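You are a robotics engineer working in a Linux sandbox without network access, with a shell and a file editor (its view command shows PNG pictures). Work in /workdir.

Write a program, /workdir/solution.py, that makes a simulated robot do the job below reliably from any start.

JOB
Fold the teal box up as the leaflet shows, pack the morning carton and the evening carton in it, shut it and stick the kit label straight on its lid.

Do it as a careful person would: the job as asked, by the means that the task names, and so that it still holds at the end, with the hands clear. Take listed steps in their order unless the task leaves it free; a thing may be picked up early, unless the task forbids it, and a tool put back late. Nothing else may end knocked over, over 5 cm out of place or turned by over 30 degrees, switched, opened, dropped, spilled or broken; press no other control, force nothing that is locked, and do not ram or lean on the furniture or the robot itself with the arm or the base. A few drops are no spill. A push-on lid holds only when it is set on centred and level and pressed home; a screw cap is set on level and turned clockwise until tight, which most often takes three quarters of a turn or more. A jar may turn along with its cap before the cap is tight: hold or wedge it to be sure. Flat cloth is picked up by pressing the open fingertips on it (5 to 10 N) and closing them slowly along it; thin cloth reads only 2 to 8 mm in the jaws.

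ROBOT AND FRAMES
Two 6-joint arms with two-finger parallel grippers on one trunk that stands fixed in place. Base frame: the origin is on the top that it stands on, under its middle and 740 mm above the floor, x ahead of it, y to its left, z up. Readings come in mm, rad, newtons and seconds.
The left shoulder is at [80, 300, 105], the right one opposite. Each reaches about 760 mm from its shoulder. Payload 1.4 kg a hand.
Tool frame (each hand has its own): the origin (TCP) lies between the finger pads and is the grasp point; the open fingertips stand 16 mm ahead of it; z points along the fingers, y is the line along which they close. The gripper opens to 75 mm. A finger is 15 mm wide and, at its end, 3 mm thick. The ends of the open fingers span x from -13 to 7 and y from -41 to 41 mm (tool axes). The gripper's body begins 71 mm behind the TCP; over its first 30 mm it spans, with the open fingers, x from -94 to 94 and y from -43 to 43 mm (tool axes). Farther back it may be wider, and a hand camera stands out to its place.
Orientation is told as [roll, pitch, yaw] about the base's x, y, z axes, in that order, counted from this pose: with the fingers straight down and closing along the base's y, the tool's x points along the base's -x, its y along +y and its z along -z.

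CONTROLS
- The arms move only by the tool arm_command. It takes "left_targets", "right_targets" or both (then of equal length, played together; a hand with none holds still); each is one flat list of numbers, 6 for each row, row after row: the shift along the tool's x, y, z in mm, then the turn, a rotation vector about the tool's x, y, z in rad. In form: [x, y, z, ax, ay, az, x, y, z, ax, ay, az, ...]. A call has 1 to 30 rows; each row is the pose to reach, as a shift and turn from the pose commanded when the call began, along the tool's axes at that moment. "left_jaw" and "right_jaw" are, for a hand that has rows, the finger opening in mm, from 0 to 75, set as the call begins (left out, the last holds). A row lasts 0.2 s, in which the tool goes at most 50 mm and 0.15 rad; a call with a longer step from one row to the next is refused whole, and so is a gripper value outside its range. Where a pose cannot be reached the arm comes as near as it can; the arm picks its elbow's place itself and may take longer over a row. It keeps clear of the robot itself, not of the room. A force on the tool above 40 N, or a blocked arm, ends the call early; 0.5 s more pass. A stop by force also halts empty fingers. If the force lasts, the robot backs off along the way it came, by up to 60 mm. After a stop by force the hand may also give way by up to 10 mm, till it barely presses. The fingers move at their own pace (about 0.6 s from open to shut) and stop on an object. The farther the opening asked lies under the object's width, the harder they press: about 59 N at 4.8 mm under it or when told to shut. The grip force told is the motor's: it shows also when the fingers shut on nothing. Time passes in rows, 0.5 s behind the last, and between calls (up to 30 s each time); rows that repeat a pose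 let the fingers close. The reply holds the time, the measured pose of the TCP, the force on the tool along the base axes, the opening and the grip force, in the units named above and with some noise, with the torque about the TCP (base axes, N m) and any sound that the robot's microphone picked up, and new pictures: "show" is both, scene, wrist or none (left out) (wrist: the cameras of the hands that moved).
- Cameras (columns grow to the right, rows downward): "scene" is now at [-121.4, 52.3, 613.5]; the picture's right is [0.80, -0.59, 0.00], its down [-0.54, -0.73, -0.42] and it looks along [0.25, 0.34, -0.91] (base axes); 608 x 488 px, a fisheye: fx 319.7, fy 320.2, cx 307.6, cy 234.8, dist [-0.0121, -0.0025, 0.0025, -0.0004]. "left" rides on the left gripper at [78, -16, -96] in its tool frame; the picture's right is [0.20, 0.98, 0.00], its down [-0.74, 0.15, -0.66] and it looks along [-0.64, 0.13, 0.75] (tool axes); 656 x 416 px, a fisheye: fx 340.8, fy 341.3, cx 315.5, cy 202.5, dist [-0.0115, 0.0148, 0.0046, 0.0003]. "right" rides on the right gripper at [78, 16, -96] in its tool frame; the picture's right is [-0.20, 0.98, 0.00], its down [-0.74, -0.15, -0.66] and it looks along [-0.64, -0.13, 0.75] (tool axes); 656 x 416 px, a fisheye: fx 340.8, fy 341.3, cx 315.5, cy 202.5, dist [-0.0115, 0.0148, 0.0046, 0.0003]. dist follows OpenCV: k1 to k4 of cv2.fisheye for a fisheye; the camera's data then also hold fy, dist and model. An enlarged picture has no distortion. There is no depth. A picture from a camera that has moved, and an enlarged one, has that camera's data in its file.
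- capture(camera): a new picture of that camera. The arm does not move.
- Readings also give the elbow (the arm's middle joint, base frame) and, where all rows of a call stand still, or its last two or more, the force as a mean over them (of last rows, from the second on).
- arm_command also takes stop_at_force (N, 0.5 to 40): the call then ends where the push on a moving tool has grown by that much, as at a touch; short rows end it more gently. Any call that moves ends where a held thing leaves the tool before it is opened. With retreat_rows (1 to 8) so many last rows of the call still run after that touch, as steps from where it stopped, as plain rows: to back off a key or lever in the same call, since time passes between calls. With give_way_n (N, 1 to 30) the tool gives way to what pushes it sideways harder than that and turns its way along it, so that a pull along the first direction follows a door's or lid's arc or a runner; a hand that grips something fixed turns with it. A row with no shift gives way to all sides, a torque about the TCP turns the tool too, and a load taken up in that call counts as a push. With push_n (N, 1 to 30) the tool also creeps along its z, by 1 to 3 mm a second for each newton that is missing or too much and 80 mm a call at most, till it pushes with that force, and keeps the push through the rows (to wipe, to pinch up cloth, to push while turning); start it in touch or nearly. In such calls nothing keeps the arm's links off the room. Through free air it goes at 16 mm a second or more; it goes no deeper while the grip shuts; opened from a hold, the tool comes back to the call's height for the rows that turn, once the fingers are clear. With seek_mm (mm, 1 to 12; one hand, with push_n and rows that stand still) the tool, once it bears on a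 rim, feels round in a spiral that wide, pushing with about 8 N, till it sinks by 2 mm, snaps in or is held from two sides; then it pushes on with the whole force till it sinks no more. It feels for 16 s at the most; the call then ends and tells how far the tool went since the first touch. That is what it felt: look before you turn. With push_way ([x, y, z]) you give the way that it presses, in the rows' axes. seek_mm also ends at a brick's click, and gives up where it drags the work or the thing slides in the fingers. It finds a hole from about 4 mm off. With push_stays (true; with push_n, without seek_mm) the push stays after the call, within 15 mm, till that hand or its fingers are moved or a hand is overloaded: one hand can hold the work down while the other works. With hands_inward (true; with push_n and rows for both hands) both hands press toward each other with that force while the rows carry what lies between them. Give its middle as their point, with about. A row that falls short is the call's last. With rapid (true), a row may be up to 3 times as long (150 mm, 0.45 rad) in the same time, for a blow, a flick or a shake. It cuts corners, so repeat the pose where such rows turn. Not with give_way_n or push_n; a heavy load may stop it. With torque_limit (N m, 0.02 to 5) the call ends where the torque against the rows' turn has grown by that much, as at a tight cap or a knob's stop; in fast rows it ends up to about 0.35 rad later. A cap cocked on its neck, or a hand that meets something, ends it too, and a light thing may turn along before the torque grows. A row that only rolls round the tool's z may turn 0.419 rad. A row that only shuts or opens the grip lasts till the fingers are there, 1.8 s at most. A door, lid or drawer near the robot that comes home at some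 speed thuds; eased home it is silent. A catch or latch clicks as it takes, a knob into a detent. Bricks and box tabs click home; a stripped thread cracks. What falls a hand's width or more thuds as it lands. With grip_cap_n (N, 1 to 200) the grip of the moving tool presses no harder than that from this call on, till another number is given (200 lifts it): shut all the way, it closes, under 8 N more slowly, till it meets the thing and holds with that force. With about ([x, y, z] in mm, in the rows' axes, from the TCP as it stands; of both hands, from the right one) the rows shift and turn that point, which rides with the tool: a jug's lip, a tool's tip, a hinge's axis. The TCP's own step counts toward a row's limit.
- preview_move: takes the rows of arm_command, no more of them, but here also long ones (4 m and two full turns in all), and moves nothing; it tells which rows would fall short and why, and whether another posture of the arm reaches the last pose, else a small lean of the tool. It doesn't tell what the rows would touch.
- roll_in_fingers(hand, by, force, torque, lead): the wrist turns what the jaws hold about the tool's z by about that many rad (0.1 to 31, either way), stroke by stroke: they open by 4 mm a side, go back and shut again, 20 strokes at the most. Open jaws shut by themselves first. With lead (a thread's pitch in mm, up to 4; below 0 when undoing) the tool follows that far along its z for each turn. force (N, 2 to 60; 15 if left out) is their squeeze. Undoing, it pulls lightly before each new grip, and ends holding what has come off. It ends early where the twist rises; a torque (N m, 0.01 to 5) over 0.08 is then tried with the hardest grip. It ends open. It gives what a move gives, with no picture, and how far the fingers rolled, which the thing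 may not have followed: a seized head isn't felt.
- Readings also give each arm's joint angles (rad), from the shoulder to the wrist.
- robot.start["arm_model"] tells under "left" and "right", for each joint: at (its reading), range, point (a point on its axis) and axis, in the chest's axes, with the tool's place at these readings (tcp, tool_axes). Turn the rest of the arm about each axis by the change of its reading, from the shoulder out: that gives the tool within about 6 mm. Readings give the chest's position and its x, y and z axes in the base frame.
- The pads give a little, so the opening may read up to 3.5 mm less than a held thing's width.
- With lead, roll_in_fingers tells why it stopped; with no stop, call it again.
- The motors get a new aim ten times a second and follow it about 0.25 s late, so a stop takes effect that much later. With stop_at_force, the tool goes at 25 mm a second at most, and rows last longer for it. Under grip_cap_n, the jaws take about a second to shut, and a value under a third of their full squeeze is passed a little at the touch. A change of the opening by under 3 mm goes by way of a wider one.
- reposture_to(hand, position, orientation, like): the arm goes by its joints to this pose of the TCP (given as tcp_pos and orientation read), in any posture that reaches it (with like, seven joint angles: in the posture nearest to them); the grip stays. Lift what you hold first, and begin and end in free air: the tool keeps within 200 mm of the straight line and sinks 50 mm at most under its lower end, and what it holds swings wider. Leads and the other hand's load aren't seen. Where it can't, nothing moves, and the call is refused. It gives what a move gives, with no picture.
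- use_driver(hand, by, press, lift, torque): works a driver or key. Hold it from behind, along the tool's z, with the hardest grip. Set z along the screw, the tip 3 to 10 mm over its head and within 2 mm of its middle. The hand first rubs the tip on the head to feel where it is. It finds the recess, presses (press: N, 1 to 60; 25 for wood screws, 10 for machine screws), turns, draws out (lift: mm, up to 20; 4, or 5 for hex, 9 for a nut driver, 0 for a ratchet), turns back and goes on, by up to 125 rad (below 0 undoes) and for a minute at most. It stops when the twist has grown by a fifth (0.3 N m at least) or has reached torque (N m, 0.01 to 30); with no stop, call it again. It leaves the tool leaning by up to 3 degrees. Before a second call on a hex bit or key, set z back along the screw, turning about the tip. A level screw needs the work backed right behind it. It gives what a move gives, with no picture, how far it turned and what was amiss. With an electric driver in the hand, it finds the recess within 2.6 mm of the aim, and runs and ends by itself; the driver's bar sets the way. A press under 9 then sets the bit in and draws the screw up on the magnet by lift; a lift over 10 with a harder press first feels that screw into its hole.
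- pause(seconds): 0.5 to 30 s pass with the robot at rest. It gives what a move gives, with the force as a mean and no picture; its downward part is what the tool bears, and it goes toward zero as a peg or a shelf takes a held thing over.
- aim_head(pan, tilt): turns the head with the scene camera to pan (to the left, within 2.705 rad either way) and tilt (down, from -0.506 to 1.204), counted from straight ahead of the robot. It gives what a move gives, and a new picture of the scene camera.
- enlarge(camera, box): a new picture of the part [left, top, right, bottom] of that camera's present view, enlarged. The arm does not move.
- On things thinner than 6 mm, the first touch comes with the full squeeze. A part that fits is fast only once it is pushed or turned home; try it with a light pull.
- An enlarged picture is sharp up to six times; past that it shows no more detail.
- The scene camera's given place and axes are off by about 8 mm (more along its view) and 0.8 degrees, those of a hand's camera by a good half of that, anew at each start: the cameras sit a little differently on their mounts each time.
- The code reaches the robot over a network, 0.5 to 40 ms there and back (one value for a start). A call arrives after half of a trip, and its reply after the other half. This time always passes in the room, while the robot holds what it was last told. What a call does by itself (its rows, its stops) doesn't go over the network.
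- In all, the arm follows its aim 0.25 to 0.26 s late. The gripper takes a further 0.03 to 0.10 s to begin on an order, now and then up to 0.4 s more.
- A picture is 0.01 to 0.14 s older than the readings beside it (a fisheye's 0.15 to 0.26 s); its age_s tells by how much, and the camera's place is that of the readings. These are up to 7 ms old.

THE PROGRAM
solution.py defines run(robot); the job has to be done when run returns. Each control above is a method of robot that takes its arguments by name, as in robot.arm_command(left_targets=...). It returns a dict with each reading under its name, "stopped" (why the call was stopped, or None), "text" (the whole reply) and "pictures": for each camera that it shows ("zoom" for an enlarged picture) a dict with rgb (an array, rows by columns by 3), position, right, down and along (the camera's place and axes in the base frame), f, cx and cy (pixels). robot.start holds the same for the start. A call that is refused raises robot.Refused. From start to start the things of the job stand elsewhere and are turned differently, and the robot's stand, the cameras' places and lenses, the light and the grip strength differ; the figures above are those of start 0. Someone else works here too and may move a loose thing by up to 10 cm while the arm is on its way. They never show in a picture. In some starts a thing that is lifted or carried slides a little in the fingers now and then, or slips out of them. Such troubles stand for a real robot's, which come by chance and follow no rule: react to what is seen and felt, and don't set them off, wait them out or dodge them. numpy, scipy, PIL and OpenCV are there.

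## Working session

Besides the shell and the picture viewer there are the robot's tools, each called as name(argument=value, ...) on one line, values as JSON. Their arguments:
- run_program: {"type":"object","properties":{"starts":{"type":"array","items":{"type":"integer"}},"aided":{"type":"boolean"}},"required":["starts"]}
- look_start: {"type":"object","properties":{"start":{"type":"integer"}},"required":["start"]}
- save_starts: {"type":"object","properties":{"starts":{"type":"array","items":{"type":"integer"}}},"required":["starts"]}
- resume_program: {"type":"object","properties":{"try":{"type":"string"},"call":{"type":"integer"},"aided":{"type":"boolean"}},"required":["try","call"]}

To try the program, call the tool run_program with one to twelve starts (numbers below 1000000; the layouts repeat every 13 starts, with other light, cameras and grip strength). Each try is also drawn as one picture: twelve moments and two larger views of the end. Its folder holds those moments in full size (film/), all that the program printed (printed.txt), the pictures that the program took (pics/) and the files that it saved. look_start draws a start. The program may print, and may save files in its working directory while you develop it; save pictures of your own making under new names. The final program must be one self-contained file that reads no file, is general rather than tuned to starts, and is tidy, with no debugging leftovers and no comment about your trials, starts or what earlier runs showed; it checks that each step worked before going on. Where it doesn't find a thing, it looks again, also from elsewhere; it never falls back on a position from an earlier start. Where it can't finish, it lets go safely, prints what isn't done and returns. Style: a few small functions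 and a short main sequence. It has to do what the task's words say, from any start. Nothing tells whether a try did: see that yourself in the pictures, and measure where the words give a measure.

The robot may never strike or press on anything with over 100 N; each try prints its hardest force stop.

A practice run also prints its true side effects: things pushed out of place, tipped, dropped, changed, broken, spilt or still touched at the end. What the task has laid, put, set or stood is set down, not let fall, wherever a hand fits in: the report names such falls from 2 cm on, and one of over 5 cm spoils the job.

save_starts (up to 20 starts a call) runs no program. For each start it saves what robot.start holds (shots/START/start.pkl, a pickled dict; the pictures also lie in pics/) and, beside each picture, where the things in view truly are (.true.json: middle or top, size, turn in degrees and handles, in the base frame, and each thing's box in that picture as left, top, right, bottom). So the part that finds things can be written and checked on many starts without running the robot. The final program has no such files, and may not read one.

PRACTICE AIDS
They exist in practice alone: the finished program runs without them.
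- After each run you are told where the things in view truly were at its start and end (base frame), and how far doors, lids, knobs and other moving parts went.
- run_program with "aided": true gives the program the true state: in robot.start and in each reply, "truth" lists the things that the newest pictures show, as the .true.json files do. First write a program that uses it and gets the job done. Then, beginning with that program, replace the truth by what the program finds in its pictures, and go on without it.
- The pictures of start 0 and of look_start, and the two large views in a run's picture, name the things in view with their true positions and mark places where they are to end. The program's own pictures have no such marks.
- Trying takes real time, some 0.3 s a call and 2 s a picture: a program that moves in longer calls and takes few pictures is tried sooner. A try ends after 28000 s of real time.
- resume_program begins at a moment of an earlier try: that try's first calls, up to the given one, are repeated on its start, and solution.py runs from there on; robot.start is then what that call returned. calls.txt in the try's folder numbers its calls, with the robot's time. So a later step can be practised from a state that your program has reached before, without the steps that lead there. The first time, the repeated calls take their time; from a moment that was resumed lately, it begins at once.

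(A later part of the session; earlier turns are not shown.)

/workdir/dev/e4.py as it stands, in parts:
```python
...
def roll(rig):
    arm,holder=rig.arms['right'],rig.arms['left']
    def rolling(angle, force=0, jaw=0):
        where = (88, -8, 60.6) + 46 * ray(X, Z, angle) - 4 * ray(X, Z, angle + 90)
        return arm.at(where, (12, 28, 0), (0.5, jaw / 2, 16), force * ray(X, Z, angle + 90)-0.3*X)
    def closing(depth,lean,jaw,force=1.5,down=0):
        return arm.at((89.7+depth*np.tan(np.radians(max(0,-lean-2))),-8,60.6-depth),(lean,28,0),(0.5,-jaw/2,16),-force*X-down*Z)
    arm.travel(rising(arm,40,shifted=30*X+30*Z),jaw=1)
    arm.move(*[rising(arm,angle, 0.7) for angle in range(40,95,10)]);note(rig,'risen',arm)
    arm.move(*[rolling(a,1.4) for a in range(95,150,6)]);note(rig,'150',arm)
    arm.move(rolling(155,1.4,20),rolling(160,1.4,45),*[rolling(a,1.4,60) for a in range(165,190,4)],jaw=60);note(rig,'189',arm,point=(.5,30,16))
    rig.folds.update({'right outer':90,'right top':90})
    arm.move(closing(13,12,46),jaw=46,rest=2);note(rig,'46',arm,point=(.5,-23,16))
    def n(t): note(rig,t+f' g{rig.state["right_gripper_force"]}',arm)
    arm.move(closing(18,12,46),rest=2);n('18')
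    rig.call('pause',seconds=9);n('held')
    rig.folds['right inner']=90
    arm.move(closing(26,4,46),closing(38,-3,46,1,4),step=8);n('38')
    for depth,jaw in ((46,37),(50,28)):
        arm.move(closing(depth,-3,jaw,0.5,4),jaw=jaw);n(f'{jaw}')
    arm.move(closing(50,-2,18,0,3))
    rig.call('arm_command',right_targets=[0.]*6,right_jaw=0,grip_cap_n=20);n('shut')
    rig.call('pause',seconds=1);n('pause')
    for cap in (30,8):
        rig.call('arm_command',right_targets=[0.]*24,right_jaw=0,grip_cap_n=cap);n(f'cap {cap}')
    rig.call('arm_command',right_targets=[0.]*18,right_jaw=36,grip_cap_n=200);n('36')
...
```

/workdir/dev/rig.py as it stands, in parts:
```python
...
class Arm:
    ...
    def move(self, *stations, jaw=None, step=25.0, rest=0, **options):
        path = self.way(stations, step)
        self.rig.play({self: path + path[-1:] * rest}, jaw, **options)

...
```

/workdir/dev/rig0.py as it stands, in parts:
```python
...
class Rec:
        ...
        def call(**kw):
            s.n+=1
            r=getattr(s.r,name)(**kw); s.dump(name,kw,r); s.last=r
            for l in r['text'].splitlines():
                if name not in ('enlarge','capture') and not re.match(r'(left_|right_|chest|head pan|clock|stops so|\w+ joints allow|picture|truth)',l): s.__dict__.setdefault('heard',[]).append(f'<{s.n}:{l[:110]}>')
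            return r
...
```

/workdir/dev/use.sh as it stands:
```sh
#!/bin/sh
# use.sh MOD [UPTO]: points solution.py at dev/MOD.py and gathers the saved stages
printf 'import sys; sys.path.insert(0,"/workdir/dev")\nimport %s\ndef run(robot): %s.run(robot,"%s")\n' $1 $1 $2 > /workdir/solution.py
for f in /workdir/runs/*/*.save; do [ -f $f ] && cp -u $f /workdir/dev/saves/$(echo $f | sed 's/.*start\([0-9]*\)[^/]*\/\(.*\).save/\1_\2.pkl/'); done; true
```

resume_program(try="034_start10", call=240, aided=true)

```text
start 10: the program ran to its end; ended at 556 s after 11 calls; force stops 0; side effects: tk box right side is still touched; tk box right inner is still touched; tk box left front ear is still touched; picture: runs/038_start10/film.png
truly, at the start (base frame, mm): teal box middle [262.0, -20.0, 2.0], turned 93.0 degrees; morning carton middle [205.0, -449.0, 9.0], turned 78.0 degrees; teal box inside top [258.0, -20.0, 3.0], turned 93.0 degrees; evening carton middle [261.0, -321.0, 9.0], turned 141.0 degrees; kit label middle [266.0, 375.0, 75.0], turned 127.0 degrees; label feeder middle [234.0, 351.0, 38.0], turned 127.0 degrees; teal box left inner wall middle [273.0, -202.0, 2.0], turned to -0.0 degrees (shut 90.0, open 0.0); teal box left wall top middle [271.0, -170.0, 2.0], turned to -0.0 degrees (shut 90.0, open 0.0); teal box left front ear middle [348.0, -122.0, 2.0], turned to -0.0 degrees (shut 90.0, open 0.0); teal box right inner wall middle [251.0, 163.0, 2.0], turned to -0.0 degrees (shut 90.0, open 0.0); teal box left outer wall middle [269.0, -138.0, 2.0], turned to -0.0 degrees (shut 90.0, open 0.0); teal box right front ear middle [335.0, 92.0, 2.0], turned to -0.0 degrees (shut 90.0, open 0.0); teal box right wall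 top middle [253.0, 131.0, 2.0], turned to -0.0 degrees (shut 90.0, open 0.0); teal box right outer wall middle [255.0, 98.0, 2.0], turned to -0.0 degrees (shut 90.0, open 0.0); teal box left back ear middle [189.0, -132.0, 2.0], turned to 0.0 degrees (shut 90.0, open 0.0); teal box front wall middle [342.0, -15.0, 2.0], turned to 0.0 degrees (shut 90.0, open 0.0)
truly, at the end (base frame, mm): teal box middle [268.0, -4.0, 2.0], turned -86.0 degrees; morning carton middle [205.0, -449.0, 9.0], turned 78.0 degrees; teal box inside top [272.0, -3.0, 3.0], turned -86.0 degrees; evening carton middle [261.0, -321.0, 9.0], turned 141.0 degrees; kit label middle [266.0, 375.0, 75.0], turned 127.0 degrees; teal box right front ear middle [242.0, -91.0, 32.0], turned to 89.3 degrees (shut 90.0, open 0.0); teal box right inner wall middle [273.0, -77.0, 33.0], turned to 69.7 degrees (shut 90.0, open 0.0); teal box right outer wall middle [274.0, -92.0, 31.0], turned to 89.0 degrees (shut 90.0, open 0.0); teal box left back ear middle [294.0, 85.0, 32.0], turned to 84.3 degrees (shut 90.0, open 0.0); teal box right wall top middle [274.0, -89.0, 60.0], turned to 92.7 degrees (shut 90.0, open 0.0); teal box left front ear middle [230.0, 81.0, 32.0], turned to 84.2 degrees (shut 90.0, open 0.0); teal box right back ear middle [306.0, -86.0, 32.0], turned to 89.3 degrees (shut 90.0, open 0.0); teal box left outer wall middle [260.0, 114.0, 2.0], turned to 0.9 degrees (shut 90.0, open 0.0); teal box left lid wing middle [324.0, 99.0, 110.0], turned to 0.1 degrees (shut 90.0, open 0.0); teal box front wall middle [214.0, -7.0, 31.0], turned to 84.0 degrees (shut 90.0, open 0.0); teal box back wall middle [322.0, 0.0, 31.0], turned to 84.4 degrees (shut 90.0, open 0.0)
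truly, parts that move: teal box left inner wall turns from 90 (shut) to 0 (open) degrees: -0 at the start, -0 to 0.1 on the way, 0.1 at the end; teal box left wall top turns from 90 (shut) to 0 (open) degrees: -0 at the start, -0 to 0.4 on the way, 0.3 at the end; teal box left front ear turns from 90 (shut) to 0 (open) degrees: -0 at the start, -0 to 84.2 on the way, 84.2 at the end; teal box right inner wall turns from 90 (shut) to 0 (open) degrees: -0 at the start, -0 to 70.1 on the way, 69.7 at the end; teal box left outer wall turns from 90 (shut) to 0 (open) degrees: -0 at the start, -0 to 0.9 on the way, 0.9 at the end; teal box right front ear turns from 90 (shut) to 0 (open) degrees: -0 at the start, -0 to 90 on the way, 89.3 at the end; teal box right wall top turns from 90 (shut) to 0 (open) degrees: -0 at the start, -0 to 97.2 on the way, 92.7 at the end; teal box right outer wall turns from 90 (shut) to 0 (open) degrees: -0 at the start, -0 to 90.4 on the way, 89 at the end
```

```bash
cd /workdir; cat runs/038*/out.txt
```

```text
=== call 240 t=526.2 next: roll
[242] risen r:(89.3 -16.5 104.9) e(1.1 1.5 -0.6) F(-0.7 -0.4 0.4) w0.0  box[268,-4,2]-86/0 B85 lBE84 lFE84 rFE90 rI3 rO89 rT4
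[243] 150 r:(56.2 -8.1 86.5) e(5.6 -0.1 -1.2) F(-1.7 -0.1 -1.3) w0.0  box[268,-4,2]-86/0 lBE84 lFE84 rBE90 rFE90 rI13 rO90 rT45
[244] 189 r:(36.5 -9.2 59.3) e(-5.4 -1.2 1.9) F(0.9 0.2 -1.0) w59.6  box[268,-4,2]-86/0 F91 lBE84 lFE84 rBE89 rFE90 rI11 rO86 rT89
[245] 46 r:(89.8 -10.1 45.9) e(0.1 -2.1 -1.7) F(-1.0 0.1 0.6) w46.2  box[268,-4,2]-86/0 F91 lBE84 lFE84 rBE90 rFE90 rI9 rO90 rT93
[246] 18 g0.7 r:(67.8 -10.3 49.8) e(0.6 -2.3 2.5) F(-2.5 1.6 -2.7) w46.3  box[268,-4,2]-86/0 F91 lBE84 lFE84 rBE90 rFE90 rI9 rO90 rT93
[247] held g0.8 r:(67.8 -10.1 49.5) e(0.6 -2.1 2.1) F(-2.3 1.3 -2.4) w46.3  box[268,-4,2]-86/0 F91 lBE84 lFE84 rBE90 rFE90 rI9 rO90 rT94
[248] 38 g0.5 r:(67.0 -7.4 20.7) e(-0.4 0.6 -0.7) F(-0.6 -0.8 -0.9) w46.3  box[268,-4,2]-86/0 F91 lBE84 lFE84 rBE90 rFE90 rI43 rO90 rT97
[249] 37 g0.1 r:(72.8 -9.2 9.5) e(0.8 -1.2 -4.1) F(0.0 -1.1 0.5) w37.0  box[268,-4,2]-86/0 F91 lBE84 lFE84 rBE90 rFE90 rI56 rO90 rT97
[250] 28 g3.4 r:(76.4 -10.5 8.0) e(-0.2 -2.5 -1.8) F(-0.1 0.0 -2.7) w28.4  box[268,-4,1]-86/0 F91 lBE84 lFE84 rBE90 rFE90 rI70 rO90 rT91
FAILED Trouble('stopped in row 1 (right hand): the held thing left the tool; the commanded pose is now the measured one') ['roll:58', 'move:124', 'play:215']
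[251] then l:(58.2 13.1 44.6) e(0.0 0.0 0.0) F(-0.0 0.0 0.0) w0.0 r:(77.2 -9.9 7.3) e(0.0 0.0 0.0) F(0.0 0.0 0.0) w27.6  box[268,-4,2]-86/0 B84 F84 lBE84 lFE84 rBE89 rFE89 rI70 rO89 rT93 <251:stopped in row 1 (right hand): the held thing left the tool; the commanded pose is now the measured one>
```

```bash
cd /workdir; python3 - <<'E'
s=open('dev/e4.py').read()
a=s.index("    for depth,jaw in ((46,37),(50,28)):");b=s.index("    rig.call('pause',seconds=1)")
s=s[:a]+'''    arm.move(closing(46,-3,38,0.5,3),jaw=38);n('38')
    try: arm.move(closing(48,-2,26,0.5,2),closing(48,-2,14,0,2),jaw=0,grip_cap_n=22,rest=4)
    except Trouble: pass
    n('shut')
'''+s[b:]
open('dev/e4.py','w').write(s)
E
sh dev/use.sh e4 end
```

```text
(no output)
```

resume_program(try="034_start10", call=240, aided=true)

```text
start 10: the program ran to its end; ended at 561 s after 14 calls; force stops 0; side effects: tk box left front ear is still touched; tk box left back ear is still touched; picture: runs/039_start10/film.png
truly, at the start (base frame, mm): teal box middle [262.0, -20.0, 2.0], turned 93.0 degrees; morning carton middle [205.0, -449.0, 9.0], turned 78.0 degrees; teal box inside top [258.0, -20.0, 3.0], turned 93.0 degrees; evening carton middle [261.0, -321.0, 9.0], turned 141.0 degrees; kit label middle [266.0, 375.0, 75.0], turned 127.0 degrees; label feeder middle [234.0, 351.0, 38.0], turned 127.0 degrees; teal box left inner wall middle [273.0, -202.0, 2.0], turned to -0.0 degrees (shut 90.0, open 0.0); teal box left wall top middle [271.0, -170.0, 2.0], turned to -0.0 degrees (shut 90.0, open 0.0); teal box left front ear middle [348.0, -122.0, 2.0], turned to -0.0 degrees (shut 90.0, open 0.0); teal box right inner wall middle [251.0, 163.0, 2.0], turned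 to -0.0 degrees (shut 90.0, open 0.0); teal box left outer wall middle [269.0, -138.0, 2.0], turned to -0.0 degrees (shut 90.0, open 0.0); teal box right front ear middle [335.0, 92.0, 2.0], turned to -0.0 degrees (shut 90.0, open 0.0); teal box right wall top middle [253.0, 131.0, 2.0], turned to -0.0 degrees (shut 90.0, open 0.0); teal box right outer wall middle [255.0, 98.0, 2.0], turned to -0.0 degrees (shut 90.0, open 0.0); teal box left back ear middle [189.0, -132.0, 2.0], turned to 0.0 degrees (shut 90.0, open 0.0); teal box front wall middle [342.0, -15.0, 2.0], turned to 0.0 degrees (shut 90.0, open 0.0)
truly, at the end (base frame, mm): teal box middle [268.0, -4.0, 2.0], turned -86.0 degrees; morning carton middle [205.0, -449.0, 9.0], turned 78.0 degrees; teal box inside top [272.0, -4.0, 3.0], turned -86.0 degrees; evening carton middle [261.0, -321.0, 9.0], turned 141.0 degrees; kit label middle [266.0, 375.0, 75.0], turned 127.0 degrees; teal box right front ear middle [245.0, -91.0, 29.0], turned to 89.5 degrees (shut 90.0, open 0.0); teal box right outer wall middle [274.0, -92.0, 31.0], turned to 89.8 degrees (shut 90.0, open 0.0); teal box right inner wall middle [273.0, -85.0, 34.0], turned to 108.7 degrees (shut 90.0, open 0.0); teal box left back ear middle [294.0, 85.0, 31.0], turned to 84.3 degrees (shut 90.0, open 0.0); teal box left front ear middle [234.0, 81.0, 29.0], turned to 84.2 degrees (shut 90.0, open 0.0); teal box right wall top middle [274.0, -89.0, 62.0], turned to 69.8 degrees (shut 90.0, open 0.0); teal box right back ear middle [305.0, -87.0, 31.0], turned to 89.5 degrees (shut 90.0, open 0.0); teal box left outer wall middle [260.0, 114.0, 2.0], turned to 0.9 degrees (shut 90.0, open 0.0); teal box left lid wing middle [322.0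, 98.0, 110.0], turned to 0.1 degrees (shut 90.0, open 0.0); teal box left wall top middle [258.0, 147.0, 2.0], turned to 0.3 degrees (shut 90.0, open 0.0); teal box back wall middle [322.0, 0.0, 31.0], turned to 85.3 degrees (shut 90.0, open 0.0)
truly, parts that move: teal box left inner wall turns from 90 (shut) to 0 (open) degrees: -0 at the start, -0 to 0.1 on the way, 0.1 at the end; teal box left wall top turns from 90 (shut) to 0 (open) degrees: -0 at the start, -0 to 0.4 on the way, 0.3 at the end; teal box left front ear turns from 90 (shut) to 0 (open) degrees: -0 at the start, -0 to 84.2 on the way, 84.2 at the end; teal box right inner wall turns from 90 (shut) to 0 (open) degrees: -0 at the start, -0 to 109.3 on the way, 108.7 at the end; teal box left outer wall turns from 90 (shut) to 0 (open) degrees: -0 at the start, -0 to 0.9 on the way, 0.9 at the end; teal box right front ear turns from 90 (shut) to 0 (open) degrees: -0 at the start, -0 to 90 on the way, 89.5 at the end; teal box right wall top turns from 90 (shut) to 0 (open) degrees: -0 at the start, -0 to 97.4 on the way, 69.8 at the end; teal box right outer wall turns from 90 (shut) to 0 (open) degrees: -0 at the start, -0 to 90.4 on the way, 89.8 at the end
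```

```bash
cd /workdir; tail -9 runs/039*/out.txt
```

```text
[247] held g0.6 r:(67.7 -10.0 48.1) e(0.5 -2.0 0.7) F(-1.8 0.8 -1.2) w46.0  box[268,-4,2]-86/0 F91 lBE84 lFE84 rBE90 rFE90 rI9 rO90 rT96
[248] 38 g0.6 r:(67.2 -7.1 20.8) e(-0.2 0.9 -0.6) F(-0.7 -0.6 -1.8) w46.0  box[268,-4,2]-86/0 F91 lBE84 lFE84 rBE90 rFE90 rI43 rO90 rT97
[249] 38 g1.1 r:(72.6 -6.5 12.9) e(1.1 1.5 -0.7) F(-0.5 -0.5 -1.6) w37.9  box[268,-4,2]-86/0 F91 lBE84 lFE84 rBE90 rFE90 rI54 rO90 rT97
[250] shut g7.8 r:(82.2 -8.2 10.9) e(-0.5 -0.2 -1.5) F(0.5 -0.9 1.0) w14.7  box[268,-4,2]-86/0 F91 lBE84 lFE84 rBE90 rFE90 rI105 rO90 rT70
[251] pause g35.0 r:(85.6 -7.9 10.8) e(2.9 0.1 -1.6) F(0.1 -1.2 1.6) w8.6  box[268,-4,2]-86/0 B85 lBE84 lFE84 rBE90 rFE90 rI109 rO90 rT71
[252] cap 30 g34.6 r:(85.6 -7.9 10.9) e(2.9 0.1 -1.5) F(0.1 -1.2 1.5) w8.6  box[268,-4,2]-86/0 B85 lBE84 lFE84 rBE90 rFE90 rI109 rO90 rT71
[253] cap 8 g34.1 r:(85.5 -8.0 10.9) e(2.8 0.0 -1.5) F(0.2 -1.3 1.8) w8.6  box[268,-4,2]-86/0 B85 lBE84 lFE84 rBE90 rFE90 rI109 rO90 rT71
[254] 36 g0.1 r:(85.4 -8.6 10.7) e(2.7 -0.6 -1.6) F(0.2 -1.0 1.3) w35.7  box[268,-4,2]-86/0 B85 lBE84 lFE84 rBE90 rFE90 rI109 rO90 rT70
=== call 254 t=561.1 next: end
```

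```bash
cd /workdir; ls dev; wc -l dev/*.py
```

```text
__pycache__
ana.py
box.py
cal.py
cal_10.pkl
cal_23.pkl
e1.py
e2.py
e3.py
e4.py
e5.py
fake.py
fold.py
geo.py
kin.py
lab.py
lay.py
main.py
mont.py
old
rig.py
rig0.py
saves
see.py
show.py
t1.py
t2.py
t3.py
t4.py
tf.py
use.sh
   40 dev/ana.py
   69 dev/box.py
   55 dev/cal.py
   15 dev/e1.py
   31 dev/e2.py
   43 dev/e3.py
   64 dev/e4.py
   14 dev/e5.py
   72 dev/fake.py
  260 dev/fold.py
   56 dev/geo.py
  117 dev/kin.py
   71 dev/lab.py
  136 dev/lay.py
   11 dev/main.py
   26 dev/mont.py
  218 dev/rig.py
   28 dev/rig0.py
  145 dev/see.py
    6 dev/show.py
   20 dev/t1.py
   19 dev/t2.py
   15 dev/t3.py
   17 dev/t4.py
   10 dev/tf.py
 1558 total
```

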